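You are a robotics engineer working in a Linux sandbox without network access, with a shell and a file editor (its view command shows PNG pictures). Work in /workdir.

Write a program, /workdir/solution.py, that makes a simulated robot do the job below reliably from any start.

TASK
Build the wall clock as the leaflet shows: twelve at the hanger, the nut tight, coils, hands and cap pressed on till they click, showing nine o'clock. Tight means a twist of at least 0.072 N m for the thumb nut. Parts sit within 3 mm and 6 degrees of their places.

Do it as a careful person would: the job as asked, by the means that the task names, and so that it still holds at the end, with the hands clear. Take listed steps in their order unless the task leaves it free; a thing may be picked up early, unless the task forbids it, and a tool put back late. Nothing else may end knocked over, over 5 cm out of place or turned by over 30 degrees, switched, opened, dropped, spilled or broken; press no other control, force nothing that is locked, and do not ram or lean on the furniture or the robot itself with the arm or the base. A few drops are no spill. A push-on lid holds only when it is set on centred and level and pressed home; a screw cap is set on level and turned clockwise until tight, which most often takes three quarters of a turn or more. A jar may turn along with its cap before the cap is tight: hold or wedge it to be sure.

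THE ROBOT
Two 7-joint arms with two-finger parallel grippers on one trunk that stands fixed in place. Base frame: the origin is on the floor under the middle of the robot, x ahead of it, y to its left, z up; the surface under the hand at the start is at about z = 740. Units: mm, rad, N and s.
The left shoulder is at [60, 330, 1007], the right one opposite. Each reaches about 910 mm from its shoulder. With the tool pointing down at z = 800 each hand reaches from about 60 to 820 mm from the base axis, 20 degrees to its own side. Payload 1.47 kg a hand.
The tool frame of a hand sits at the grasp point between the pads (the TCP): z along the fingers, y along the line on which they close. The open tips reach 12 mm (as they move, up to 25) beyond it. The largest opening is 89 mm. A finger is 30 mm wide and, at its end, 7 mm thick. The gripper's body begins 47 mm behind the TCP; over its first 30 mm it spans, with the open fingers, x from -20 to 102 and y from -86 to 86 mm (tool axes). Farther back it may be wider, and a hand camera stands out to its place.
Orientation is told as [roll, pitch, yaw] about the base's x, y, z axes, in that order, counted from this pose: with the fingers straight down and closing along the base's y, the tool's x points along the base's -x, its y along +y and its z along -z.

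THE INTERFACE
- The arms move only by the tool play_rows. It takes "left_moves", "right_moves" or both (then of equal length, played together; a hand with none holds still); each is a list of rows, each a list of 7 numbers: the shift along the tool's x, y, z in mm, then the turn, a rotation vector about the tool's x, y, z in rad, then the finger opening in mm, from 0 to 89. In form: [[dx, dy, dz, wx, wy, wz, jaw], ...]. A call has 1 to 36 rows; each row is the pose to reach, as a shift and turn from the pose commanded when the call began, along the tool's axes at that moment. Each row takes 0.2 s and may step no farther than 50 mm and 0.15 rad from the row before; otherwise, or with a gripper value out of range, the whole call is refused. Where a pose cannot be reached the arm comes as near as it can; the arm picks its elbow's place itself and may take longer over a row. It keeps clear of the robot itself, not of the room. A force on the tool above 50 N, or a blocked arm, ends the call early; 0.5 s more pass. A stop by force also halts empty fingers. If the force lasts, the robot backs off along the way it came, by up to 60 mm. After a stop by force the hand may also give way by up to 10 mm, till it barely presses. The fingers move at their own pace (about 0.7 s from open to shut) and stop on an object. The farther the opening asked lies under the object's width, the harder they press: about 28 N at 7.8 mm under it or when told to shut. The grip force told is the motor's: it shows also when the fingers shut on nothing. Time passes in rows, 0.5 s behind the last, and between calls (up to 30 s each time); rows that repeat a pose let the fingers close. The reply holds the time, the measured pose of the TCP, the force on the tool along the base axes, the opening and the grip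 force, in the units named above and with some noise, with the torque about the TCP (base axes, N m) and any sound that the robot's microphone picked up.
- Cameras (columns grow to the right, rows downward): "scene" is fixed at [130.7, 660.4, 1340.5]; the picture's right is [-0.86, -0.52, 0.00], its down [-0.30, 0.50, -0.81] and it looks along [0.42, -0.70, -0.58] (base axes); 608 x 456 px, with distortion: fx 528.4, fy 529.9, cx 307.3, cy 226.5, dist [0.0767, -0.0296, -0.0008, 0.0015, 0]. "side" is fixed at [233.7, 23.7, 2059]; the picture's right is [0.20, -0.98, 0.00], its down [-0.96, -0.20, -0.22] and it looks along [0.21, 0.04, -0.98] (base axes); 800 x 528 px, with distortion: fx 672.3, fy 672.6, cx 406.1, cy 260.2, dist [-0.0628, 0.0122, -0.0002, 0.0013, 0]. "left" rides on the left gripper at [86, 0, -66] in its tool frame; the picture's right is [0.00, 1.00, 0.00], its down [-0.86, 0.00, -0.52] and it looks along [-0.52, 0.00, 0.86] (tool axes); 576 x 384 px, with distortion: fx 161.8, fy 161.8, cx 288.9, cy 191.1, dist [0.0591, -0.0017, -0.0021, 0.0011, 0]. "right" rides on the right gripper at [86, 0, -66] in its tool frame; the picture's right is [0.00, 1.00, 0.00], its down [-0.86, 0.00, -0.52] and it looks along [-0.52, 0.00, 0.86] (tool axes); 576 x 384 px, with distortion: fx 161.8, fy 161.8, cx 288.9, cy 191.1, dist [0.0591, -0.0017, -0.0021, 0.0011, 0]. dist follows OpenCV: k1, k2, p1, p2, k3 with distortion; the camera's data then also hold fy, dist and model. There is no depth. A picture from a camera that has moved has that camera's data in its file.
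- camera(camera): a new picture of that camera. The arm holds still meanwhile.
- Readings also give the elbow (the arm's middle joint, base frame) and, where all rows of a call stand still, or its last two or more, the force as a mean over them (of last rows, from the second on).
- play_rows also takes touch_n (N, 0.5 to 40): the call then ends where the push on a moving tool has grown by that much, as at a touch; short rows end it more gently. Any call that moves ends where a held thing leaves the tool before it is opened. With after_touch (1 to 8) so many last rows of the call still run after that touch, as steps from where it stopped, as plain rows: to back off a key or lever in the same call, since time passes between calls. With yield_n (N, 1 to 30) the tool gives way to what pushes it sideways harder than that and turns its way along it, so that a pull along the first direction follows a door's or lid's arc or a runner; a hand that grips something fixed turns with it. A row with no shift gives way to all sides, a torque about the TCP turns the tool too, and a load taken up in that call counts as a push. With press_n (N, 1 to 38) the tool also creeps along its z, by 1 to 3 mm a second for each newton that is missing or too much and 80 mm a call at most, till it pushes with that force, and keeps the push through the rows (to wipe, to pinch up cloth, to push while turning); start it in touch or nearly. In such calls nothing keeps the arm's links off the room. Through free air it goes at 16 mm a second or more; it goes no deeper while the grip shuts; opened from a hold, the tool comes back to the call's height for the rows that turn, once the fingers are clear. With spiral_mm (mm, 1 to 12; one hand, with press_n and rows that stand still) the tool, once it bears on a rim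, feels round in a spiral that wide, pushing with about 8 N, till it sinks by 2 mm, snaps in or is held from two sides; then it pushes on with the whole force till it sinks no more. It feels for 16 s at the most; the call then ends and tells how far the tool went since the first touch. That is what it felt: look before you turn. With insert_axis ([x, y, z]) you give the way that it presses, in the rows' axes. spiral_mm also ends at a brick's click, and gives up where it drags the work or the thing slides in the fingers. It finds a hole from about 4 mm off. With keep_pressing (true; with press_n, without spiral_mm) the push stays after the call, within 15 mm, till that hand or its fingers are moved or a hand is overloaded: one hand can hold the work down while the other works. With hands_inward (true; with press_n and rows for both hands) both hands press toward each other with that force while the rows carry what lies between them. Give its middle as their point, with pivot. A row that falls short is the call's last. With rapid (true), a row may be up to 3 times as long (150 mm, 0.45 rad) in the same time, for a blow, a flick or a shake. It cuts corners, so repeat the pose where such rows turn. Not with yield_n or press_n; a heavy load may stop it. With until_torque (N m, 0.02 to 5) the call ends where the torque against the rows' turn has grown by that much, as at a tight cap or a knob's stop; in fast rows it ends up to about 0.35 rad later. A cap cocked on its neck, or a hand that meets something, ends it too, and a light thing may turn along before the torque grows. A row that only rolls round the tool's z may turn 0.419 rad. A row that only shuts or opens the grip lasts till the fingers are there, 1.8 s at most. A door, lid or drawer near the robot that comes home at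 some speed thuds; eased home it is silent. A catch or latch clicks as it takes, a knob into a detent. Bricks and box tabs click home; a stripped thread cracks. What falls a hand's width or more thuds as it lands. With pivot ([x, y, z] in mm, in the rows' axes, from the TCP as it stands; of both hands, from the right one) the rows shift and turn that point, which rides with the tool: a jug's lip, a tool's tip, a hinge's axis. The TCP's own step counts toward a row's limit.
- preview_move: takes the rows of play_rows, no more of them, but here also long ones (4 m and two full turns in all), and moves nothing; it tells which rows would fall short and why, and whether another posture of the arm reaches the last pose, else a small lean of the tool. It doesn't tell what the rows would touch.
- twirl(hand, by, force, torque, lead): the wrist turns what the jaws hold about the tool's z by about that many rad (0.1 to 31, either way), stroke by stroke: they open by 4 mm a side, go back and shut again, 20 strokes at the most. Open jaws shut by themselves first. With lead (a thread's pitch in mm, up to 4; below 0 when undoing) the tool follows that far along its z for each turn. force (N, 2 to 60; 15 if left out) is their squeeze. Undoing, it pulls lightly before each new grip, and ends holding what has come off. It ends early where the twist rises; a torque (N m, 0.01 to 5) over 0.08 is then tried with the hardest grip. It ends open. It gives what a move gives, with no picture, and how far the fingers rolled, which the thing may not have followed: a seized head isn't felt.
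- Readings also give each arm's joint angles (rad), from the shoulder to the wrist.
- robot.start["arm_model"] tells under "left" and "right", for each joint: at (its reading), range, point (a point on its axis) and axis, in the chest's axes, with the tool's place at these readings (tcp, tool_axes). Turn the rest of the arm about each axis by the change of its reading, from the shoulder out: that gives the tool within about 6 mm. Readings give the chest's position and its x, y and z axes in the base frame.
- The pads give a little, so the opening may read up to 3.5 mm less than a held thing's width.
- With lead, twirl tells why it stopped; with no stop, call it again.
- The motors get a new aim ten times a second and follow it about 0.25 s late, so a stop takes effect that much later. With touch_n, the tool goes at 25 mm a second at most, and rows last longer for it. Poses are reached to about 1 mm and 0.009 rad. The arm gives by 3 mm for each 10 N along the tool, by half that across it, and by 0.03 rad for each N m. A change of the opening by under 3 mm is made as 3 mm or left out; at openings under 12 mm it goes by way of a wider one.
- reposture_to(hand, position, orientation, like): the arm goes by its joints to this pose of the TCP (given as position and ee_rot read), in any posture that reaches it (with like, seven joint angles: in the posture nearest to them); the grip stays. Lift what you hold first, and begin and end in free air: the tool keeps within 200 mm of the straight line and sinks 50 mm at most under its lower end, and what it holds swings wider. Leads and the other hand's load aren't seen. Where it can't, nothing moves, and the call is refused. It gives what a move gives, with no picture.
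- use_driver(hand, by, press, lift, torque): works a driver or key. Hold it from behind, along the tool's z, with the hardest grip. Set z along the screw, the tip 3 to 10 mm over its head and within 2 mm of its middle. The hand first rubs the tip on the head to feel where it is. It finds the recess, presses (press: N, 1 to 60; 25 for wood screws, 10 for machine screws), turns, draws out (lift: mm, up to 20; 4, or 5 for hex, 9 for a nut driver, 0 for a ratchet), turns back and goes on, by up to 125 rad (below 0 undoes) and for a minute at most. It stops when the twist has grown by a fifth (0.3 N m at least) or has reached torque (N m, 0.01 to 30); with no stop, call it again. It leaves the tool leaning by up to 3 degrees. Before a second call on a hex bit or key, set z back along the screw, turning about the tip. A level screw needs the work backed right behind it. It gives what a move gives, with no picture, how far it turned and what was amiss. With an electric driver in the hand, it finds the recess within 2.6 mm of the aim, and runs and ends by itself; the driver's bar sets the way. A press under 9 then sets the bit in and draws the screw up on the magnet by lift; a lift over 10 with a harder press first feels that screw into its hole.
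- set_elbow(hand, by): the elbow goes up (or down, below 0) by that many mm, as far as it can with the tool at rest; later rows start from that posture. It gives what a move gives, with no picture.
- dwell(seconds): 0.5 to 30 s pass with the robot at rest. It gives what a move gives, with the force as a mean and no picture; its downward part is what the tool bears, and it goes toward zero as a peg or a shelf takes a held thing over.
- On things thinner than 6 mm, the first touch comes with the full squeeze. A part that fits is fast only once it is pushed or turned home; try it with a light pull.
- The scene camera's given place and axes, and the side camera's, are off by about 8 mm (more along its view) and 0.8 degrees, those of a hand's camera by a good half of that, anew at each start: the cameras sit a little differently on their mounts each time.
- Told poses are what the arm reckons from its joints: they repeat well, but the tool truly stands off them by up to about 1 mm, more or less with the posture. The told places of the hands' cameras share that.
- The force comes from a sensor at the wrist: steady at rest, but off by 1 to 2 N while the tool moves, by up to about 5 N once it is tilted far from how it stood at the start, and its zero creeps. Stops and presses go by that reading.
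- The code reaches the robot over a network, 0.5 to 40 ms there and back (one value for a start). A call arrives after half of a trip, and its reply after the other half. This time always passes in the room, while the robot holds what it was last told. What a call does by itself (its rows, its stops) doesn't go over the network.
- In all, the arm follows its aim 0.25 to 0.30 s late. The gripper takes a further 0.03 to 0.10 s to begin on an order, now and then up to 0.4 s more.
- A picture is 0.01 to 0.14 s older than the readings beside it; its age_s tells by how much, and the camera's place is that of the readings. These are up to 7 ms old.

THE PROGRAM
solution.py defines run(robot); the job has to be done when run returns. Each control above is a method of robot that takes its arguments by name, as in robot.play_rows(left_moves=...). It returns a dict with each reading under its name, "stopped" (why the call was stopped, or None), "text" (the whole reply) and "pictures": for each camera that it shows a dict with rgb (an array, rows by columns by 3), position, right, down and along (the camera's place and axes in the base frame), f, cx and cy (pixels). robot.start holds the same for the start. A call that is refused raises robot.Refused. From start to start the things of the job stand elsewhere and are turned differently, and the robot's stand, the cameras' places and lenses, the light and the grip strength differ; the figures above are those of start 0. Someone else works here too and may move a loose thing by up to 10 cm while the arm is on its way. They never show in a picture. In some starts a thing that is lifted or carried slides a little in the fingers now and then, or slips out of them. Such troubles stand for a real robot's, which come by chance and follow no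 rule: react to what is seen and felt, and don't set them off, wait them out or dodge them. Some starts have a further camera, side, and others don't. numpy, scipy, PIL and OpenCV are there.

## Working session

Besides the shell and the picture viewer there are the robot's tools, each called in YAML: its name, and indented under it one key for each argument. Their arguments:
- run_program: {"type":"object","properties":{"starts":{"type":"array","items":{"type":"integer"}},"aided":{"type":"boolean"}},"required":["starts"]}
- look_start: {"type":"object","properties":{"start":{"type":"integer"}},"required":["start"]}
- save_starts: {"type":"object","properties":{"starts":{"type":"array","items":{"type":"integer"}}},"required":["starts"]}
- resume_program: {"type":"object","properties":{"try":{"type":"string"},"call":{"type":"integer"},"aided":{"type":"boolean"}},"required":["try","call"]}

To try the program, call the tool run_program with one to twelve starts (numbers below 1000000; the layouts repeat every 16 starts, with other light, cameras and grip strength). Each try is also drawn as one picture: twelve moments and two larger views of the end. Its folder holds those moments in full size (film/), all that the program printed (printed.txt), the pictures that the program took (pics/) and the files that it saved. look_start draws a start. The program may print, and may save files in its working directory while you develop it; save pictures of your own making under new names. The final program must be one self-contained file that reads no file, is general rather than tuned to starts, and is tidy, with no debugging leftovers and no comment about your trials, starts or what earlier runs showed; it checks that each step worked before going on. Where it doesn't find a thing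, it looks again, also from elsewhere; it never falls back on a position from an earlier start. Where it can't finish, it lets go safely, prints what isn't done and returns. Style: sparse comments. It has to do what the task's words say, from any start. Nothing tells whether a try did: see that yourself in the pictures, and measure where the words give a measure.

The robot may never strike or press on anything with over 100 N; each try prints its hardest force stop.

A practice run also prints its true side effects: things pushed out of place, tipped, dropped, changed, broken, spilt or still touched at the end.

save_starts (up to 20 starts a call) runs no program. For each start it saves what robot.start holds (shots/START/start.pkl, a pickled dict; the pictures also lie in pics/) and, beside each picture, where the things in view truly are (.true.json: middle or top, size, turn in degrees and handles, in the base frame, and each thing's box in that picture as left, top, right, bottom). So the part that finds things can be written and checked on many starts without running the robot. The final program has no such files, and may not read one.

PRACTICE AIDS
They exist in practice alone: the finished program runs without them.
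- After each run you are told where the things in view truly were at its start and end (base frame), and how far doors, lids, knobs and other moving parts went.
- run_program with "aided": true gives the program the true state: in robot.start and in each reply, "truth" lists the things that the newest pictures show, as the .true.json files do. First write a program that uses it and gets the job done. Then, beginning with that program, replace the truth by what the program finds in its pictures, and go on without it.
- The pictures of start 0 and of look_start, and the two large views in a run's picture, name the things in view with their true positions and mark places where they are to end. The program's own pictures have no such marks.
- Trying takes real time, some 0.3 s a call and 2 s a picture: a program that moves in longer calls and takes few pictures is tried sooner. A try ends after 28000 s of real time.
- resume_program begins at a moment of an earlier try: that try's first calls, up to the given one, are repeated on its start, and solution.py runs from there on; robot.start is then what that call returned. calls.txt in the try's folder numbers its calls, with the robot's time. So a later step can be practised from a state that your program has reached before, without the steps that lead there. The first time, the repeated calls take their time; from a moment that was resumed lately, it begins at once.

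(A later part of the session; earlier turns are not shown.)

View /workdir/final_ends.png

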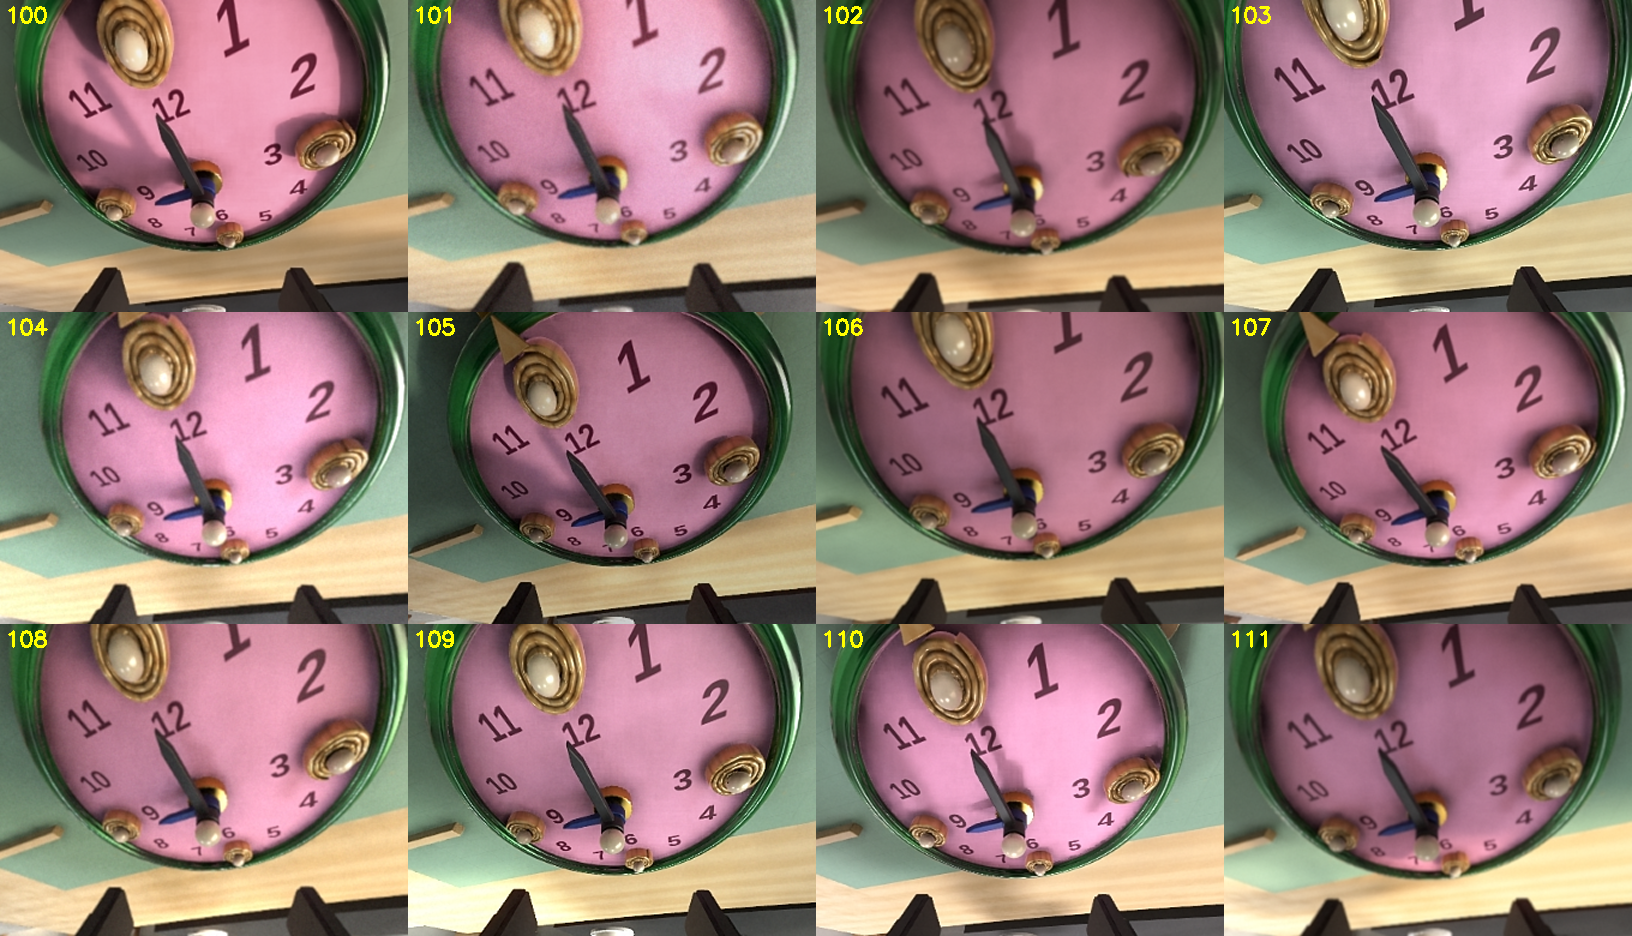

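run_program:
  starts: [112,113,114,115,2000,2001,2002,2003,3012,3014,3022,3023]
  aided: false

```text
start 112: the program ran to its end; ended at 1434 s after 554 calls; force stops 0; side effects: none; picture: runs/048_start112/film.png
truly, at the start (base frame, mm): clock movement middle [706.0, -112.0, 776.0], turned 91.0 degrees; pink clock face middle [593.0, 285.0, 768.0], turned -140.0 degrees; hour coil middle [438.0, 20.0, 748.0], turned -64.0 degrees; hour coil middle [426.0, -100.0, 747.0], turned -155.0 degrees; hour coil middle [543.0, -35.0, 760.0], turned -90.0 degrees; hour coil middle [543.0, -95.0, 760.0], turned -90.0 degrees; thumb nut middle [519.0, -138.0, 756.0], turned 101.0 degrees; hour hand middle [610.0, -72.0, 755.0], turned -98.0 degrees; minute hand middle [638.0, -193.0, 755.0], turned -141.0 degrees; pearl cap middle [361.0, -47.0, 746.0], turned -148.0 degrees; clock case middle [571.0, 90.0, 769.0], turned -90.0 degrees; green work board middle [593.0, 90.0, 757.0], turned -90.0 degrees
truly, at the end (base frame, mm): clock movement middle [547.0, 91.0, 785.0], turned -90.0 degrees; pink clock face middle [555.0, 91.0, 782.0], turned -90.0 degrees; hour coil middle [556.0, 150.0, 788.0], turned -135.0 degrees; hour coil middle [556.0, 30.0, 788.0], turned -104.0 degrees; hour coil middle [616.0, 90.0, 788.0], turned -67.0 degrees; hour coil middle [496.0, 90.0, 788.0], turned 135.0 degrees; thumb nut middle [555.0, 91.0, 784.0], turned 58.0 degrees; hour hand middle [555.0, 103.0, 793.0], turned -88.0 degrees; minute hand middle [575.0, 91.0, 801.0], turned -89.0 degrees; pearl cap middle [555.0, 91.0, 810.0], turned -138.0 degrees
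The clock is built.

start 113: the program ran to its end; ended at 1352 s after 529 calls; force stops 0; side effects: none; picture: runs/048_start113/film.png
truly, at the start (base frame, mm): clock movement middle [664.0, -41.0, 776.0], turned -80.0 degrees; pink clock face middle [593.0, 335.0, 768.0], turned -140.0 degrees; hour coil middle [431.0, 25.0, 748.0], turned 21.0 degrees; hour coil middle [407.0, -21.0, 748.0], turned -117.0 degrees; hour coil middle [535.0, 25.0, 760.0], turned -141.0 degrees; hour coil middle [543.0, -45.0, 760.0], turned -90.0 degrees; thumb nut middle [504.0, -164.0, 744.0], turned -23.0 degrees; hour hand middle [587.0, -19.0, 755.0], turned 127.0 degrees; minute hand middle [674.0, -149.0, 751.0], turned -51.0 degrees; pearl cap middle [455.0, -81.0, 758.0], turned 63.0 degrees; clock case middle [571.0, 140.0, 769.0], turned -90.0 degrees; green work board middle [593.0, 140.0, 757.0], turned -90.0 degrees
truly, at the end (base frame, mm): clock movement middle [549.0, 141.0, 785.0], turned -90.0 degrees; pink clock face middle [557.0, 142.0, 782.0], turned -90.0 degrees; hour coil middle [558.0, 201.0, 788.0], turned 145.0 degrees; hour coil middle [558.0, 81.0, 788.0], turned -157.0 degrees; hour coil middle [498.0, 141.0, 788.0], turned 63.0 degrees; hour coil middle [618.0, 141.0, 788.0], turned -45.0 degrees; thumb nut middle [557.0, 141.0, 784.0], turned 113.0 degrees; hour hand middle [557.0, 154.0, 793.0], turned -89.0 degrees; minute hand middle [577.0, 141.0, 801.0], turned -90.0 degrees; pearl cap middle [557.0, 141.0, 810.0], turned 93.0 degrees; clock case middle [571.0, 141.0, 769.0], turned -90.0 degrees
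Once more, as the nut slides over the thread, so it is upside down
The clock is built.

start 114: the program ran to its end; ended at 1733 s after 678 calls; force stops 0; side effects: none; picture: runs/048_start114/film.png
truly, at the start (base frame, mm): clock movement middle [707.0, -38.0, 776.0], turned 69.0 degrees; pink clock face middle [593.0, 285.0, 768.0], turned -140.0 degrees; hour coil middle [488.0, -35.0, 760.0], turned -90.0 degrees; hour coil middle [458.0, -90.0, 760.0], turned 149.0 degrees; hour coil middle [543.0, -35.0, 760.0], turned -90.0 degrees; hour coil middle [543.0, -95.0, 760.0], turned -90.0 degrees; thumb nut middle [543.0, -155.0, 756.0], turned -90.0 degrees; hour hand middle [669.0, -134.0, 755.0], turned 19.0 degrees; minute hand middle [587.0, -193.0, 754.0], turned -15.0 degrees; pearl cap middle [441.0, -169.0, 746.0], turned 109.0 degrees; clock case middle [571.0, 90.0, 769.0], turned -90.0 degrees; green work board middle [593.0, 90.0, 757.0], turned -90.0 degrees
truly, at the end (base frame, mm): clock movement middle [549.0, 90.0, 785.0], turned -91.0 degrees; pink clock face middle [557.0, 90.0, 782.0], turned -89.0 degrees; hour coil middle [557.0, 150.0, 788.0], turned 47.0 degrees; hour coil middle [617.0, 90.0, 788.0], turned -158.0 degrees; hour coil middle [497.0, 90.0, 788.0], turned 112.0 degrees; hour coil middle [557.0, 30.0, 788.0], turned -133.0 degrees; thumb nut middle [557.0, 90.0, 784.0], turned -91.0 degrees; hour hand middle [557.0, 103.0, 793.0], turned -90.0 degrees; minute hand middle [577.0, 90.0, 801.0], turned -90.0 degrees; pearl cap middle [557.0, 90.0, 810.0], turned -32.0 degrees
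Once more, as the coil has slid in the fingers
Once more, as the hour hand slipped in the fingers
The clock is built.

start 115: the program ran to its end; ended at 1547 s after 598 calls; force stops 0; side effects: none; picture: runs/048_start115/film.png
truly, at the start (base frame, mm): clock movement middle [817.0, 176.0, 776.0], turned -86.0 degrees; pink clock face middle [693.0, 335.0, 768.0], turned -140.0 degrees; hour coil middle [525.0, 58.0, 748.0], turned 79.0 degrees; hour coil middle [532.0, -9.0, 747.0], turned -73.0 degrees; hour coil middle [632.0, 11.0, 760.0], turned -135.0 degrees; hour coil middle [643.0, -45.0, 760.0], turned -90.0 degrees; thumb nut middle [643.0, -105.0, 756.0], turned -90.0 degrees; hour hand middle [697.0, -7.0, 755.0], turned -92.0 degrees; minute hand middle [741.0, -123.0, 755.0], turned -68.0 degrees; pearl cap middle [427.0, -25.0, 746.0], turned 21.0 degrees; clock case middle [671.0, 140.0, 769.0], turned -90.0 degrees; green work board middle [693.0, 140.0, 757.0], turned -90.0 degrees
truly, at the end (base frame, mm): clock movement middle [648.0, 140.0, 785.0], turned -90.0 degrees; pink clock face middle [656.0, 140.0, 782.0], turned -89.0 degrees; hour coil middle [716.0, 141.0, 788.0], turned 112.0 degrees; hour coil middle [657.0, 80.0, 788.0], turned 22.0 degrees; hour coil middle [656.0, 200.0, 788.0], turned -22.0 degrees; hour coil middle [596.0, 139.0, 788.0], turned 113.0 degrees; thumb nut middle [656.0, 140.0, 784.0], turned 156.0 degrees; hour hand middle [656.0, 152.0, 793.0], turned -90.0 degrees; minute hand middle [676.0, 140.0, 801.0], turned -90.0 degrees; pearl cap middle [656.0, 140.0, 810.0], turned 51.0 degrees
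Once more, as the movement slipped in the fingers
The clock is built.

start 2000: the program ran to its end; ended at 1550 s after 606 calls; force stops 0; side effects: none; picture: runs/048_start2000/film.png
truly, at the start (base frame, mm): clock movement middle [706.0, -112.0, 776.0], turned 91.0 degrees; pink clock face middle [593.0, 285.0, 768.0], turned -140.0 degrees; hour coil middle [438.0, 20.0, 748.0], turned -64.0 degrees; hour coil middle [426.0, -100.0, 747.0], turned -155.0 degrees; hour coil middle [543.0, -35.0, 760.0], turned -90.0 degrees; hour coil middle [543.0, -95.0, 760.0], turned -90.0 degrees; thumb nut middle [519.0, -138.0, 756.0], turned 101.0 degrees; hour hand middle [610.0, -72.0, 755.0], turned -98.0 degrees; minute hand middle [638.0, -193.0, 755.0], turned -141.0 degrees; pearl cap middle [361.0, -47.0, 746.0], turned -148.0 degrees; clock case middle [571.0, 90.0, 769.0], turned -90.0 degrees; green work board middle [593.0, 90.0, 757.0], turned -90.0 degrees
truly, at the end (base frame, mm): clock movement middle [548.0, 91.0, 785.0], turned -90.0 degrees; pink clock face middle [556.0, 90.0, 782.0], turned -90.0 degrees; hour coil middle [497.0, 91.0, 788.0], turned 97.0 degrees; hour coil middle [557.0, 30.0, 788.0], turned 69.0 degrees; hour coil middle [617.0, 90.0, 788.0], turned -68.0 degrees; hour coil middle [557.0, 150.0, 788.0], turned 45.0 degrees; thumb nut middle [556.0, 91.0, 784.0], turned 103.0 degrees; hour hand middle [556.0, 104.0, 793.0], turned -91.0 degrees; minute hand middle [576.0, 91.0, 801.0], turned -91.0 degrees; pearl cap middle [556.0, 91.0, 810.0], turned -141.0 degrees
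Once more, as the face doesn't go on
Once more, as the coil slipped in the fingers
The clock is built.

start 2001: the program ran to its end; ended at 2016 s after 771 calls; force stops 0; side effects: none; picture: runs/048_start2001/film.png
truly, at the start (base frame, mm): clock movement middle [664.0, -41.0, 776.0], turned -80.0 degrees; pink clock face middle [593.0, 335.0, 768.0], turned -140.0 degrees; hour coil middle [431.0, 25.0, 748.0], turned 21.0 degrees; hour coil middle [407.0, -21.0, 748.0], turned -117.0 degrees; hour coil middle [535.0, 25.0, 760.0], turned -141.0 degrees; hour coil middle [543.0, -45.0, 760.0], turned -90.0 degrees; thumb nut middle [504.0, -164.0, 744.0], turned -23.0 degrees; hour hand middle [587.0, -19.0, 755.0], turned 127.0 degrees; minute hand middle [674.0, -149.0, 751.0], turned -51.0 degrees; pearl cap middle [455.0, -81.0, 758.0], turned 63.0 degrees; clock case middle [571.0, 140.0, 769.0], turned -90.0 degrees; green work board middle [593.0, 140.0, 757.0], turned -90.0 degrees
truly, at the end (base frame, mm): clock movement middle [550.0, 140.0, 785.0], turned -90.0 degrees; pink clock face middle [559.0, 140.0, 782.0], turned -90.0 degrees; hour coil middle [499.0, 140.0, 788.0], turned -127.0 degrees; hour coil middle [559.0, 80.0, 788.0], turned -157.0 degrees; hour coil middle [559.0, 200.0, 788.0], turned -27.0 degrees; hour coil middle [619.0, 140.0, 788.0], turned -45.0 degrees; thumb nut middle [558.0, 140.0, 784.0], turned 114.0 degrees; hour hand middle [559.0, 153.0, 793.0], turned -91.0 degrees; minute hand middle [674.0, -151.0, 751.0], turned -54.0 degrees; pearl cap middle [455.0, -81.0, 758.0], turned 63.0 degrees; clock case middle [572.0, 140.0, 769.0], turned -90.0 degrees
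Once more, as the nut slides over the thread, so it is upside down
Stopped, as no minute hand was found. Not done: minute hand, cap

start 2002: the program ran to its end; ended at 1501 s after 583 calls; force stops 0; side effects: none; picture: runs/048_start2002/film.png
truly, at the start (base frame, mm): clock movement middle [707.0, -38.0, 776.0], turned 69.0 degrees; pink clock face middle [593.0, 285.0, 768.0], turned -140.0 degrees; hour coil middle [488.0, -35.0, 760.0], turned -90.0 degrees; hour coil middle [458.0, -90.0, 760.0], turned 149.0 degrees; hour coil middle [543.0, -35.0, 760.0], turned -90.0 degrees; hour coil middle [543.0, -95.0, 760.0], turned -90.0 degrees; thumb nut middle [543.0, -155.0, 756.0], turned -90.0 degrees; hour hand middle [669.0, -134.0, 755.0], turned 19.0 degrees; minute hand middle [587.0, -193.0, 754.0], turned -15.0 degrees; pearl cap middle [441.0, -169.0, 746.0], turned 109.0 degrees; clock case middle [571.0, 90.0, 769.0], turned -90.0 degrees; green work board middle [593.0, 90.0, 757.0], turned -90.0 degrees
truly, at the end (base frame, mm): clock movement middle [547.0, 91.0, 785.0], turned -90.0 degrees; pink clock face middle [555.0, 91.0, 782.0], turned -90.0 degrees; hour coil middle [556.0, 150.0, 788.0], turned 44.0 degrees; hour coil middle [616.0, 90.0, 788.0], turned -157.0 degrees; hour coil middle [556.0, 30.0, 788.0], turned -156.0 degrees; hour coil middle [496.0, 90.0, 788.0], turned 135.0 degrees; thumb nut middle [555.0, 91.0, 784.0], turned -85.0 degrees; hour hand middle [555.0, 103.0, 793.0], turned -88.0 degrees; minute hand middle [575.0, 91.0, 801.0], turned -89.0 degrees; pearl cap middle [555.0, 91.0, 810.0], turned 79.0 degrees
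The clock is built.

start 2003: the program ran to its end; ended at 2136 s after 836 calls; force stops 0; side effects: none; picture: runs/048_start2003/film.png
truly, at the start (base frame, mm): clock movement middle [817.0, 176.0, 776.0], turned -86.0 degrees; pink clock face middle [693.0, 335.0, 768.0], turned -140.0 degrees; hour coil middle [525.0, 58.0, 748.0], turned 79.0 degrees; hour coil middle [532.0, -9.0, 747.0], turned -73.0 degrees; hour coil middle [632.0, 11.0, 760.0], turned -135.0 degrees; hour coil middle [643.0, -45.0, 760.0], turned -90.0 degrees; thumb nut middle [643.0, -105.0, 756.0], turned -90.0 degrees; hour hand middle [697.0, -7.0, 755.0], turned -92.0 degrees; minute hand middle [741.0, -123.0, 755.0], turned -68.0 degrees; pearl cap middle [427.0, -25.0, 746.0], turned 21.0 degrees; clock case middle [671.0, 140.0, 769.0], turned -90.0 degrees; green work board middle [693.0, 140.0, 757.0], turned -90.0 degrees
truly, at the end (base frame, mm): clock movement middle [649.0, 142.0, 785.0], turned -91.0 degrees; pink clock face middle [657.0, 141.0, 782.0], turned -90.0 degrees; hour coil middle [657.0, 81.0, 788.0], turned 21.0 degrees; hour coil middle [597.0, 142.0, 788.0], turned -79.0 degrees; hour coil middle [657.0, 201.0, 788.0], turned -23.0 degrees; hour coil middle [717.0, 141.0, 788.0], turned -68.0 degrees; thumb nut middle [657.0, 142.0, 784.0], turned -142.0 degrees; hour hand middle [657.0, 154.0, 793.0], turned -90.0 degrees; minute hand middle [677.0, 141.0, 801.0], turned -91.0 degrees; pearl cap middle [657.0, 142.0, 810.0], turned 52.0 degrees
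Once more, as the face doesn't go on
Once more, as the coil has slid in the fingers
Once more, as the coil has slid in the fingers
Once more, as the nut slipped in the fingers
Once more, as the nut slipped in the fingers
Once more, as the hour hand has slid in the fingers
Once more, as the hour hand slipped in the fingers
The clock is built.

start 3012: the program ran to its end; ended at 2704 s after 1124 calls; force stops 0; side effects: none; picture: runs/048_start3012/film.png
truly, at the start (base frame, mm): clock movement middle [714.0, -14.0, 776.0], turned -5.0 degrees; pink clock face middle [593.0, 335.0, 768.0], turned -140.0 degrees; hour coil middle [420.0, -5.0, 748.0], turned -25.0 degrees; hour coil middle [409.0, -71.0, 748.0], turned -153.0 degrees; hour coil middle [543.0, 15.0, 760.0], turned -90.0 degrees; hour coil middle [543.0, -45.0, 760.0], turned -90.0 degrees; thumb nut middle [543.0, -105.0, 756.0], turned -90.0 degrees; hour hand middle [610.0, -22.0, 755.0], turned -98.0 degrees; minute hand middle [665.0, -101.0, 755.0], turned -43.0 degrees; pearl cap middle [523.0, -155.0, 746.0], turned 96.0 degrees; clock case middle [571.0, 140.0, 769.0], turned -90.0 degrees; green work board middle [593.0, 140.0, 757.0], turned -90.0 degrees
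truly, at the end (base frame, mm): clock movement middle [548.0, 141.0, 785.0], turned -91.0 degrees; pink clock face middle [556.0, 141.0, 782.0], turned -90.0 degrees; hour coil middle [556.0, 81.0, 788.0], turned -68.0 degrees; hour coil middle [557.0, 201.0, 788.0], turned 10.0 degrees; hour coil middle [616.0, 140.0, 788.0], turned -77.0 degrees; hour coil middle [496.0, 141.0, 788.0], turned 131.0 degrees; thumb nut middle [556.0, 141.0, 784.0], turned -75.0 degrees; hour hand middle [556.0, 153.0, 793.0], turned -90.0 degrees; minute hand middle [576.0, 141.0, 801.0], turned -91.0 degrees; pearl cap middle [193.0, -107.0, 52.0], turned 128.0 degrees; clock case middle [569.0, 140.0, 769.0], turned -91.0 degrees
Once more, as the face slipped in the fingers
Once more, as the coil slipped in the fingers
Once more, as the nut slipped in the fingers
Once more, as the minute hand slipped in the fingers
Once more, as the cap slipped in the fingers
Once more, as the fingers can't get at the cap
Stopped, as no cap was found. Not done: cap

start 3014: the program ran to its end; ended at 1542 s after 602 calls; force stops 0; side effects: none; picture: runs/048_start3014/film.png
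truly, at the start (base frame, mm): clock movement middle [717.0, -24.0, 776.0], turned 175.0 degrees; pink clock face middle [643.0, 335.0, 768.0], turned -140.0 degrees; hour coil middle [478.0, 85.0, 748.0], turned 75.0 degrees; hour coil middle [517.0, -16.0, 760.0], turned 160.0 degrees; hour coil middle [563.0, 20.0, 760.0], turned -180.0 degrees; hour coil middle [593.0, -45.0, 760.0], turned -90.0 degrees; thumb nut middle [593.0, -105.0, 756.0], turned -90.0 degrees; hour hand middle [660.0, -22.0, 755.0], turned -98.0 degrees; minute hand middle [636.0, -101.0, 755.0], turned -149.0 degrees; pearl cap middle [552.0, -164.0, 746.0], turned -73.0 degrees; clock case middle [621.0, 140.0, 769.0], turned -90.0 degrees; green work board middle [643.0, 140.0, 757.0], turned -90.0 degrees
truly, at the end (base frame, mm): clock movement middle [599.0, 141.0, 785.0], turned -90.0 degrees; pink clock face middle [607.0, 141.0, 782.0], turned -90.0 degrees; hour coil middle [667.0, 140.0, 788.0], turned 98.0 degrees; hour coil middle [607.0, 201.0, 788.0], turned -67.0 degrees; hour coil middle [607.0, 81.0, 788.0], turned 113.0 degrees; hour coil middle [547.0, 141.0, 788.0], turned 111.0 degrees; thumb nut middle [607.0, 141.0, 784.0], turned -117.0 degrees; hour hand middle [607.0, 154.0, 793.0], turned -90.0 degrees; minute hand middle [627.0, 141.0, 801.0], turned -90.0 degrees; pearl cap middle [607.0, 141.0, 810.0], turned 7.0 degrees
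Once more, as the face has slid in the fingers
Once more, as the hour hand has slid in the fingers
Once more, as the cap isn't felt where it was seen
The clock is built.

start 3022: the program ran to its end; ended at 1400 s after 548 calls; force stops 0; side effects: none; picture: runs/048_start3022/film.png
truly, at the start (base frame, mm): clock movement middle [772.0, -14.0, 776.0], turned -9.0 degrees; pink clock face middle [643.0, 335.0, 768.0], turned -140.0 degrees; hour coil middle [538.0, 15.0, 760.0], turned -90.0 degrees; hour coil middle [552.0, -33.0, 760.0], turned 8.0 degrees; hour coil middle [593.0, 15.0, 760.0], turned -90.0 degrees; hour coil middle [593.0, -45.0, 760.0], turned -90.0 degrees; thumb nut middle [577.0, -85.0, 756.0], turned -77.0 degrees; hour hand middle [711.0, -50.0, 755.0], turned 70.0 degrees; minute hand middle [669.0, -148.0, 752.0], turned 26.0 degrees; pearl cap middle [490.0, -112.0, 746.0], turned -67.0 degrees; clock case middle [621.0, 140.0, 769.0], turned -90.0 degrees; green work board middle [643.0, 140.0, 757.0], turned -90.0 degrees
truly, at the end (base frame, mm): clock movement middle [599.0, 143.0, 785.0], turned -91.0 degrees; pink clock face middle [608.0, 142.0, 782.0], turned -91.0 degrees; hour coil middle [668.0, 141.0, 788.0], turned -69.0 degrees; hour coil middle [607.0, 82.0, 788.0], turned -82.0 degrees; hour coil middle [609.0, 202.0, 788.0], turned 21.0 degrees; hour coil middle [548.0, 143.0, 788.0], turned -104.0 degrees; thumb nut middle [607.0, 143.0, 784.0], turned -65.0 degrees; hour hand middle [607.0, 155.0, 793.0], turned -91.0 degrees; minute hand middle [627.0, 142.0, 801.0], turned -91.0 degrees; pearl cap middle [607.0, 143.0, 810.0], turned -83.0 degrees
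The clock is built.

start 3023: the program ran to its end; ended at 1333 s after 517 calls; force stops 0; side effects: none; picture: runs/048_start3023/film.png
truly, at the start (base frame, mm): clock movement middle [656.0, -66.0, 776.0], turned 106.0 degrees; pink clock face middle [593.0, 335.0, 768.0], turned -140.0 degrees; hour coil middle [488.0, 15.0, 760.0], turned -90.0 degrees; hour coil middle [458.0, -27.0, 760.0], turned 101.0 degrees; hour coil middle [543.0, 15.0, 760.0], turned -90.0 degrees; hour coil middle [513.0, -45.0, 760.0], turned -120.0 degrees; thumb nut middle [543.0, -105.0, 756.0], turned -90.0 degrees; hour hand middle [587.0, -31.0, 755.0], turned -48.0 degrees; minute hand middle [665.0, -147.0, 745.0], turned -98.0 degrees; pearl cap middle [465.0, -81.0, 758.0], turned -56.0 degrees; clock case middle [571.0, 140.0, 769.0], turned -90.0 degrees; green work board middle [593.0, 140.0, 757.0], turned -90.0 degrees
truly, at the end (base frame, mm): clock movement middle [547.0, 141.0, 785.0], turned -90.0 degrees; pink clock face middle [555.0, 141.0, 782.0], turned -90.0 degrees; hour coil middle [557.0, 200.0, 788.0], turned 23.0 degrees; hour coil middle [616.0, 140.0, 788.0], turned 166.0 degrees; hour coil middle [496.0, 141.0, 788.0], turned 113.0 degrees; hour coil middle [556.0, 80.0, 788.0], turned -159.0 degrees; thumb nut middle [555.0, 141.0, 784.0], turned -78.0 degrees; hour hand middle [555.0, 154.0, 793.0], turned -90.0 degrees; minute hand middle [575.0, 141.0, 801.0], turned -91.0 degrees; pearl cap middle [555.0, 141.0, 810.0], turned -23.0 degrees; clock case middle [569.0, 140.0, 769.0], turned -90.0 degrees
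Once more, as the grip missed the minute hand
The clock is built.
```

View /workdir/runs/048_start3012/film.png

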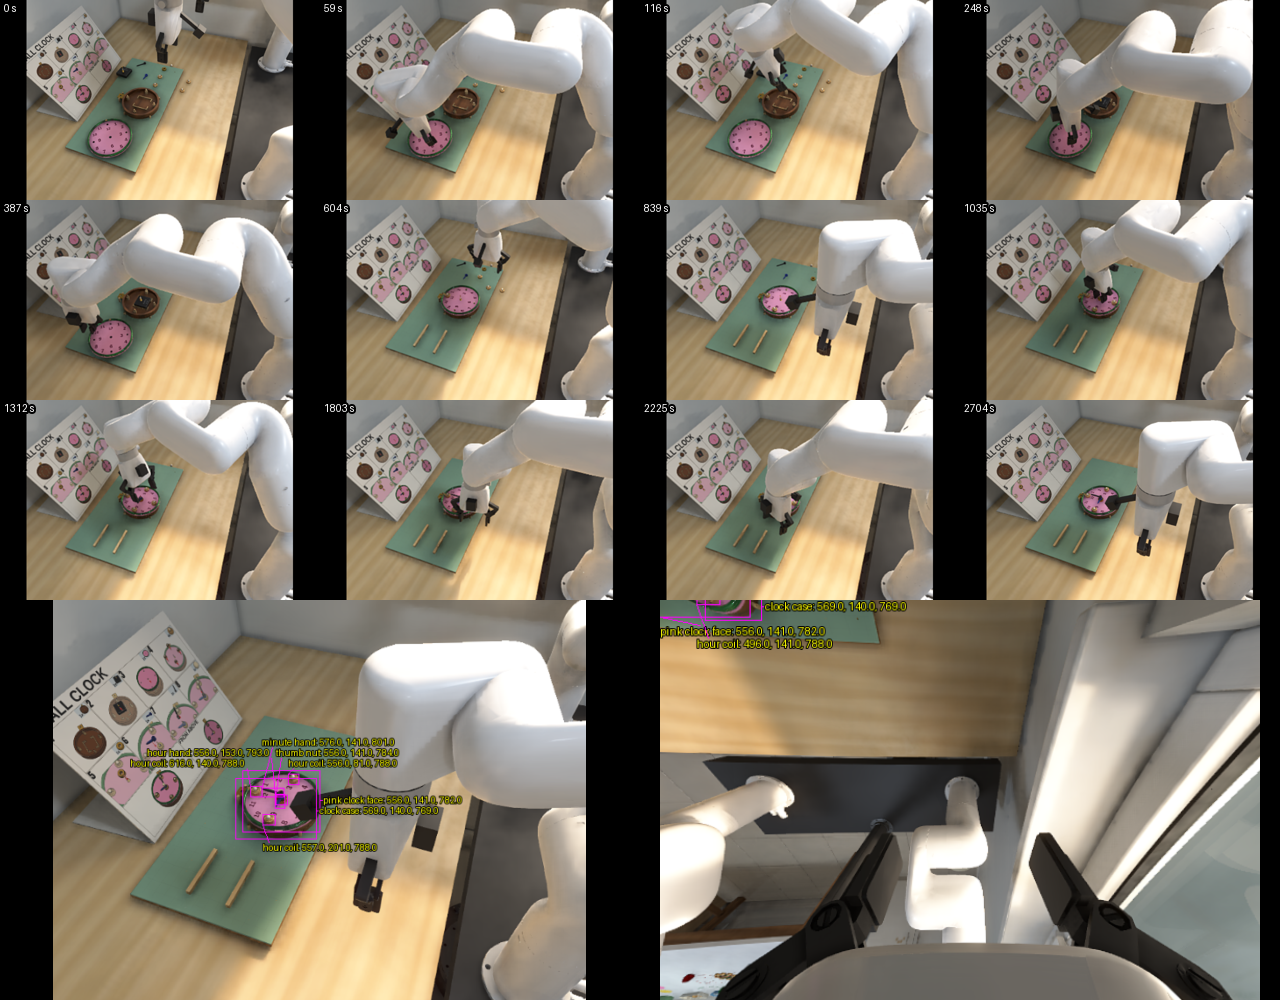

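```bash
cd /workdir && cat p5_find.py
```

```text
class Plan:
    """A grid over the table onto which pictures are redrawn as seen from above."""

    def __init__(self, centre, yaw, xs, ys, cell, level):
        x, y = np.meshgrid(np.arange(*xs, cell), np.arange(*ys, cell), indexing="ij")
        self.points = centre * vec(1, 1, 0) + np.stack([x, y, 0 * x], -1) @ spin(UP * yaw).T
        self.points[..., 2] = level(self.points)
        self.cell = cell

    def redraw(self, view, blockers=()):
        """Log colours, and a weight that is 0 where the view doesn't show the surface."""
        rays = view.place - self.points
        valid = view.sees(self.points) & (rays[..., 2] > 0.45 * np.linalg.norm(rays, axis=-1))
        for body in blockers:
            near = valid & (apart(self.points, body.p) < 260)
            climb = rays[near] / rays[near][:, 2:]
            valid[near] = np.min([body.distance(self.points[near] + rise * climb) for rise in range(0, 56, 5)], 0) > 4
        weight = valid * (rays[..., 2] / np.linalg.norm(rays, axis=-1)) ** 4 / np.linalg.norm(rays, axis=-1)
        return np.log(view.colours(self.points) + 12), weight

    def blend(self, views):
        drawn = [self.redraw(view) for view in views]
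        total = sum(weight for _, weight in drawn)
        return sum(image * weight[..., None] for image, weight in drawn) / (total[..., None] + 1e-12), total > 0

    def largest(self, mask, close=5):
        mask = cv2.morphologyEx(mask.astype(np.uint8), cv2.MORPH_CLOSE, np.ones((close, close)))
        mask = cv2.morphologyEx(mask, cv2.MORPH_OPEN, np.ones((3, 3)))
        count, labels, stats, _ = cv2.connectedComponentsWithStats(mask)
        return self.points[labels == 1 + stats[1:, 4].argmax()] if count > 1 else np.zeros((0, 3))


def tones(image):
    """Brightness, warmth and greenness of log colours."""
    red, green, blue = np.moveaxis(image, -1, 0)
    return np.stack([(red + green + blue) / 3, red - blue, green - (red + blue) / 2], -1).astype(np.float32)


def contrast(image, valid, cell, gains):
    """How far each cell's tones stand off the surface around it, those tones, and that surface's."""
    nearest = ndimage.distance_transform_edt(~valid, return_distances=False, return_indices=True)
    rough = cv2.GaussianBlur(image * valid[..., None], (0, 0), 8 / cell) / (
        cv2.GaussianBlur(valid.astype(np.float32), (0, 0), 8 / cell)[..., None] + 1e-9)
    filled = np.where(valid[..., None], image, rough[tuple(nearest)])
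    coded = np.uint8(np.clip((filled - 2.4) * 78, 0, 255))
    ground = tones(cv2.medianBlur(coded, int(24 / cell) * 2 + 1) / 78 + 2.4)
    seen = cv2.GaussianBlur(tones(filled), (0, 0), 0.7)
    gap = np.linalg.norm((seen - ground) * gains, axis=-1)
    for axis in (0, 1):
        stride, length = round(9 / cell), seen.shape[axis]
        stripe = np.median([np.take(seen, np.clip(np.arange(length) + k * stride, 0, length - 1), axis)
                            for k in range(-7, 8)], 0)
        gap = np.minimum(gap, np.linalg.norm((seen - stripe) * gains, axis=-1) * 1.2)
    return gap, seen, ground


# Darkness, least warmth, contrast 5 to 10 mm out, and darkness of the middle.
LOOKS = {"coil": (-0.22, 0.3, 0.45, -0.05), "nut": (-0.48, 0.62, 0.56, -0.8), "cap": (-0.13, 0.17, 0.17, 0.05),
         "hour": (-0.6, -0.8, 0.55, -0.8), "minute": (-0.85, 0.08, 0.4, -0.85)}


class Spot(Body):
    """Something small that lies there, and how unlike each kind of part it looks."""

    def __init__(self, p, look=None):
        super().__init__("spot", p)
        self.unlike = {kind: 2.5 if look is None
                       else np.linalg.norm(np.subtract(look, usual) / vec(0.15, 0.17, 0.1, 0.25))
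                       for kind, usual in LOOKS.items()}


def find_spots(plan, views, blockers, least=0.14):
    """On the clock's face only colour counts, so that its numerals aren't taken for things."""
    on_face = plan.points[..., 2] > LOOSE_TOP
    gains = np.where(on_face[..., None], vec(0, 1.2, 2.2), vec(1, 1.5, 2))
    total, stand, seen, offs = np.full(on_face.shape, 1e-12), 0, 0, 0
    for view in views:
        image, weight = plan.redraw(view, blockers)
        if not weight.any():
            continue
        gap, tone, ground = contrast(image, weight > 0, plan.cell, gains)
        weight = weight * cv2.erode(np.uint8(weight > 0), np.ones((3, 3)))
        total, stand = total + weight, stand + weight * np.minimum(gap, 0.6)
        seen, offs = seen + weight[..., None] * tone, offs + weight[..., None] * (tone - ground)
    stand, seen, offs = stand / total, seen / total[..., None], offs / total[..., None]
    smooth = cv2.GaussianBlur(stand, (0, 0), 4 / plan.cell)
    peaks = (smooth == ndimage.maximum_filter(smooth, int(11 / plan.cell) * 2 + 1)) & (smooth > least)
    spots = []
    for index in map(tuple, np.argwhere(peaks)):
        weight = stand ** 2 * (apart(plan.points, plan.points[index]) < 13)
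        p = (plan.points * weight[..., None]).sum((0, 1)) / weight.sum()
        away = apart(plan.points, p)
        disc, ring = away < 8, (away > 5) & (away < 10)
        look = (np.percentile(offs[disc, 0], 25), np.percentile(seen[disc, 1], 20), np.median(stand[ring]),
                np.median(offs[away < 3, 0]))
        spots.append(Spot(vec(*p[:2], plan.points[index][2] - 4), None if on_face[index] else look))
    return spots


def slide(body, views, shifts, others=()):
    """Moves the body by whichever shift lays its edges best on the pictures' and scores it."""
    total, count = np.zeros(len(shifts)), 1e-9
    for view in views:
        points, tangents = seen_edges(body, view, others)
        if len(points) > 3:
            every = 1 + len(points) // 150
            points, tangents = points[::every], tangents[::every]
            pixels, _, twice = view.edge_normals(points, tangents)
            rates = np.stack([view.project(points + axis) - view.project(points - axis) for axis in np.eye(3) / 2])
            found = sample(view.soft_tensor, pixels + np.tensordot(shifts, rates, 1))
            total += np.maximum(np.einsum("spk,pk->sp", found, np.float32(twice)), 0).sum(1)
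            count += len(points)
    body.p, body.score = body.p + shifts[total.argmax()], total.max() / count
    return body


def best_of(bodies):
    return max(bodies, key=lambda body: body.score)


def grid(span, step, heights=(0,)):
    steps = np.arange(-span, span + 0.01, step)
    return vec(*[(x, y, z) for x in steps for y in steps for z in heights if math.hypot(x, y) <= 1.1 * span])


def resting(kind, axes, centre, level):
    body = Body(kind, 0 * UP, axes)
    body.p = vec(*(centre - body.middle)[:2], level - body.skin()[:, 2].min())
    return body


def tipped_axes(tilts, around):
    return [leaning(towards, rad(tilt)) for tilt in tilts
            for towards in np.linspace(0, 2 * math.pi, 1 + int(around * math.sin(rad(tilt))), endpoint=False)]


def colour_cue(body, views):
    """Credit for a dark hole and a pale pearl wherever this pose would show them, a debit where they are missing."""
    def tone(view, points):
        return tones(np.log(view.colours(points) + 12))

    credit = 0.0
    for view in views:
        eye = unit(view.place - body.p)
        facing = -eye @ body.axes[:, 2]
        if body.kind in ("coil", "cap") and facing > 0.2 and view.sees(body.p):
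            radii = (1.3, 7) if body.kind == "coil" else (0.6, 3.3)
            hole, ring = (np.median(tone(view, body.world(circle(0 * UP, r)[:, :3]))[:, 0]) for r in radii)
            credit += min(1, facing / 0.6) * np.clip((ring - hole - 0.12) / 0.3, -0.6, 1)
        pearl = body.world(11.9 * UP)
        if body.kind == "coil" and facing < 0.2 and view.sees(pearl):
            patch = tone(view, np.vstack([circle(pearl, r, eye)[:, :3] for r in (1.5, 3)]))
            wood = tone(view, body.world(circle(8 * UP, 8)[:, :3]))
            credit += np.clip((np.median(wood[:, 1]) - np.percentile(patch[:, 1], 75) - 0.06) / 0.15, -1, 1)
    return 0.15 * credit / len(views)


def colour_mask(kind, view, around):
    """The pixels that are blue, for the hour hand, or else black."""
    tone = tones(np.log(view.rgb + 12))
    light, warm, green = np.moveaxis(tone, -1, 0)
    ground = np.percentile(sample(light, view.project(around)), 60)
    return np.uint8(warm < -0.45 if kind == "hour" else (light < ground - 0.55) & (abs(warm) < 0.45) & (green > -0.17))


def patch_at(mask, view, points):
    """The connected patch of the mask on which most of the points fall."""
    labels = cv2.connectedComponents(mask * view.open)[1]
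    hit = sample(np.float32(labels), view.project(points).round()).astype(int)
    return labels == (np.bincount(hit[hit > 0]).argmax() if hit.any() else -1)


def main_line(cloud):
    return np.linalg.svd(cloud - cloud.mean(0), full_matrices=False)[2][0]


def hand_guesses(kind, centre, views):
    """Carves the clock hand out of the space by the views, and lays the model along it either way round."""
    cells = centre + np.stack(np.meshgrid(*[np.arange(-48, 48, 1.5)] * 2, np.arange(-11, 45, 1.5)), -1)
    hits, misses = np.zeros((2, *cells.shape[:3]))
    for view in views:
        pixels = view.project(cells)
        shown = sample(view.open, pixels) > 0
        hit = sample(colour_mask(kind, view, centre + grid(30, 5)), pixels) > 0
        hits, misses = hits + (shown & hit), misses + (shown & ~hit)
    guesses = []
    for share in (9, 2.6):
        labels, _ = ndimage.label((hits >= 2) & (hits > share * misses), np.ones((3, 3, 3)))
        near = labels[(apart(cells, centre) < 14) & (labels > 0)]
        if len(near) < 20:
            continue
        cloud = cells[labels == np.bincount(near).argmax()]
        for along, skipped in itertools.product((main_line(cloud), -main_line(cloud)), (0, 45)):
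            slim = cloud[cloud @ along >= np.percentile(cloud @ along, skipped)]
            way = main_line(slim) * np.sign(main_line(slim) @ along + 1e-9)
            hub = slim.mean(0) + way * (np.percentile((cloud - slim.mean(0)) @ way, 2) + 6)
            side = unit(np.cross(UP, way) + 1e-9)
            for roll in (0, 25, -25, 60, -60, 90, -90, 140, -140, 180):
                axes = np.c_[way, side, np.cross(way, side)] @ spin(vec(rad(roll), 0, 0))
                guesses.append(Body(kind, hub - 1.7 * axes[:, 2], axes))
    return guesses


def box_guesses(centre, views):
    """Finds the movement's box, however it lies, then tries the shaft on it in every way that it could stand."""
    shifts = grid(17.5, 2.5, range(0, 37, 4))
    boxes = [slide(resting("box", axes @ spin(UP * rad(yaw)), centre, TABLE), views, shifts)
             for axes in tipped_axes((0, 12, 24, 36, 50, 70, 90), 22) for yaw in range(0, 90, 15)]
    boxes.sort(key=lambda body: -body.score)
    best = best_of(fit(body, views, (5, 4, 3, 2, 1.2)) for body in boxes[:20])
    alike = [best.axes @ spin(vec(flip, 0, 0)) @ spin(UP * quarter * math.pi / 2) for flip in (0, math.pi)
             for quarter in range(4)]
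    return [Body("movement", best.p - axes @ MIDDLES["movement"], axes) for axes in alike]


def upright_guesses(kind, centre, bench, views):
    """Finds the hub or the shaft by itself, then turns the part about it."""
    core, others = SHAFT if kind == "movement" else SOLIDS[kind][:1], bench.screens(centre)
    cores = [slide(Body(kind, vec(*place[:2], level), solids=core), views, grid(9, 1.3), others)
             for place in centre + grid(28, 14) for level in set(bench.level_at(place + grid(8, 8)))]
    p = fit(best_of(cores), views, (1.5, 1), SHIFTS[:2], others).p
    turned = [slide(Body(kind, p, spin(UP * rad(yaw))), views, grid(0, 1), others) for yaw in range(0, 360, 3)]
    return sorted(turned, key=lambda body: -body.score)[:2]


def settle(body, views, freedom, others):
    fit(body, views, (2.5, 1.8, 1.2), freedom, others)
    again = slide(body.copy(), views, grid(1.5, 0.5, (-1, -0.5, 0, 0.5, 1) if freedom[:, 2].any() else (0,)), others)
    return best_of(fit(one, views, (1.2, 0.8, 0.8), freedom, others) for one in (body, again))


def locate(kind, centre, bench, views):
    """Poses of such a part near centre, the one that the views bear out best first."""
    others, levels = bench.screens(centre), bench.level_at(centre + grid(14, 7))
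    low, top = max(levels.min(), bench.level_at(centre) - 12), min(levels.max(), bench.level_at(centre) + 12)
    centre = vec(*centre[:2], top)
    if kind == "movement":
        guesses = upright_guesses(kind, centre, bench, views) + box_guesses(centre, views)
        shifts = grid(2, 1, (-1, 0, 1))
    elif kind in POINTING:
        guesses = hand_guesses(kind, centre, views) + upright_guesses(kind, centre, bench, views)
        for body in guesses:
            body.p[2] -= np.clip(bench.support(body.skin()).min(), -4, 0)
        shifts = grid(6, 1.2, (-2, -1, 0, 1, 2))
    else:
        tilts = {"coil": (0, 20, 40, 90, 120, 140, 160), "nut": (0, 20, 40, 65, 90), "cap": (0, 180)}[kind]
        guesses = [resting(kind, axes, centre, top) for axes in tipped_axes(tilts, 15)]
        shifts = grid(9, 1.3, {low - top, *np.arange(0, low - top, -2.5)})
    for body in guesses:
        slide(body, views, shifts, others)
        body.score += colour_cue(body, views)
    guesses.sort(key=lambda body: -body.score)
    likely = guesses
    if kind in POINTING:
        likely = sorted((fit(body.copy(), views, (3, 2, 1.2), FREE, others) for body in guesses[:45]),
                        key=lambda body: -body.score)
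    fitted = [settle(body.copy(), views, SHIFTS if kind == "cap" else FREE, others) for body in likely[:6]]
    if kind == "cap":
        middle = best_of(fitted).middle
        fitted = [fit(Body(kind, middle - 5 * axes[:, 2], axes), views, (0.8, 0.8), SHIFTS, others)
                  for axes in tipped_axes(range(60, 181, 15), 20)]
    fitted = [body for body in fitted if body.tilt > (1 + (kind in ROUND)) * LEVEL
              or body.p[2] > bench.level_at(body.middle) + 3]
    for guess in sorted(guesses, key=lambda body: body.tilt > 0.3)[:3 if kind in ("movement", *POINTING) else 1]:
        for level in set(bench.level_at(guess.middle + grid(3, 3))):
            flat = slide(Body(kind, vec(*guess.p[:2], level), spin(UP * guess.yaw)), views,
                         grid(4, 0.8, (-0.4, 0.4, 1.2)), others)
            flat = settle(flat, views, UPRIGHT, others)
            flat.p[2], flat.score = level, flat.score + 0.025 - 0.05 * max(0, abs(flat.p[2] - level - 0.4) - 1.5)
            fitted.append(flat)
    for body in fitted:
        gap = bench.support(body.skin()).min()
        body.score += colour_cue(body, views) - max(0, 0.03 * (gap - 1.5), -0.06 * (gap + 1))
        body.p[2] -= np.clip(gap, -1.5, 0)
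    return sorted(fitted, key=lambda body: -body.score)
```

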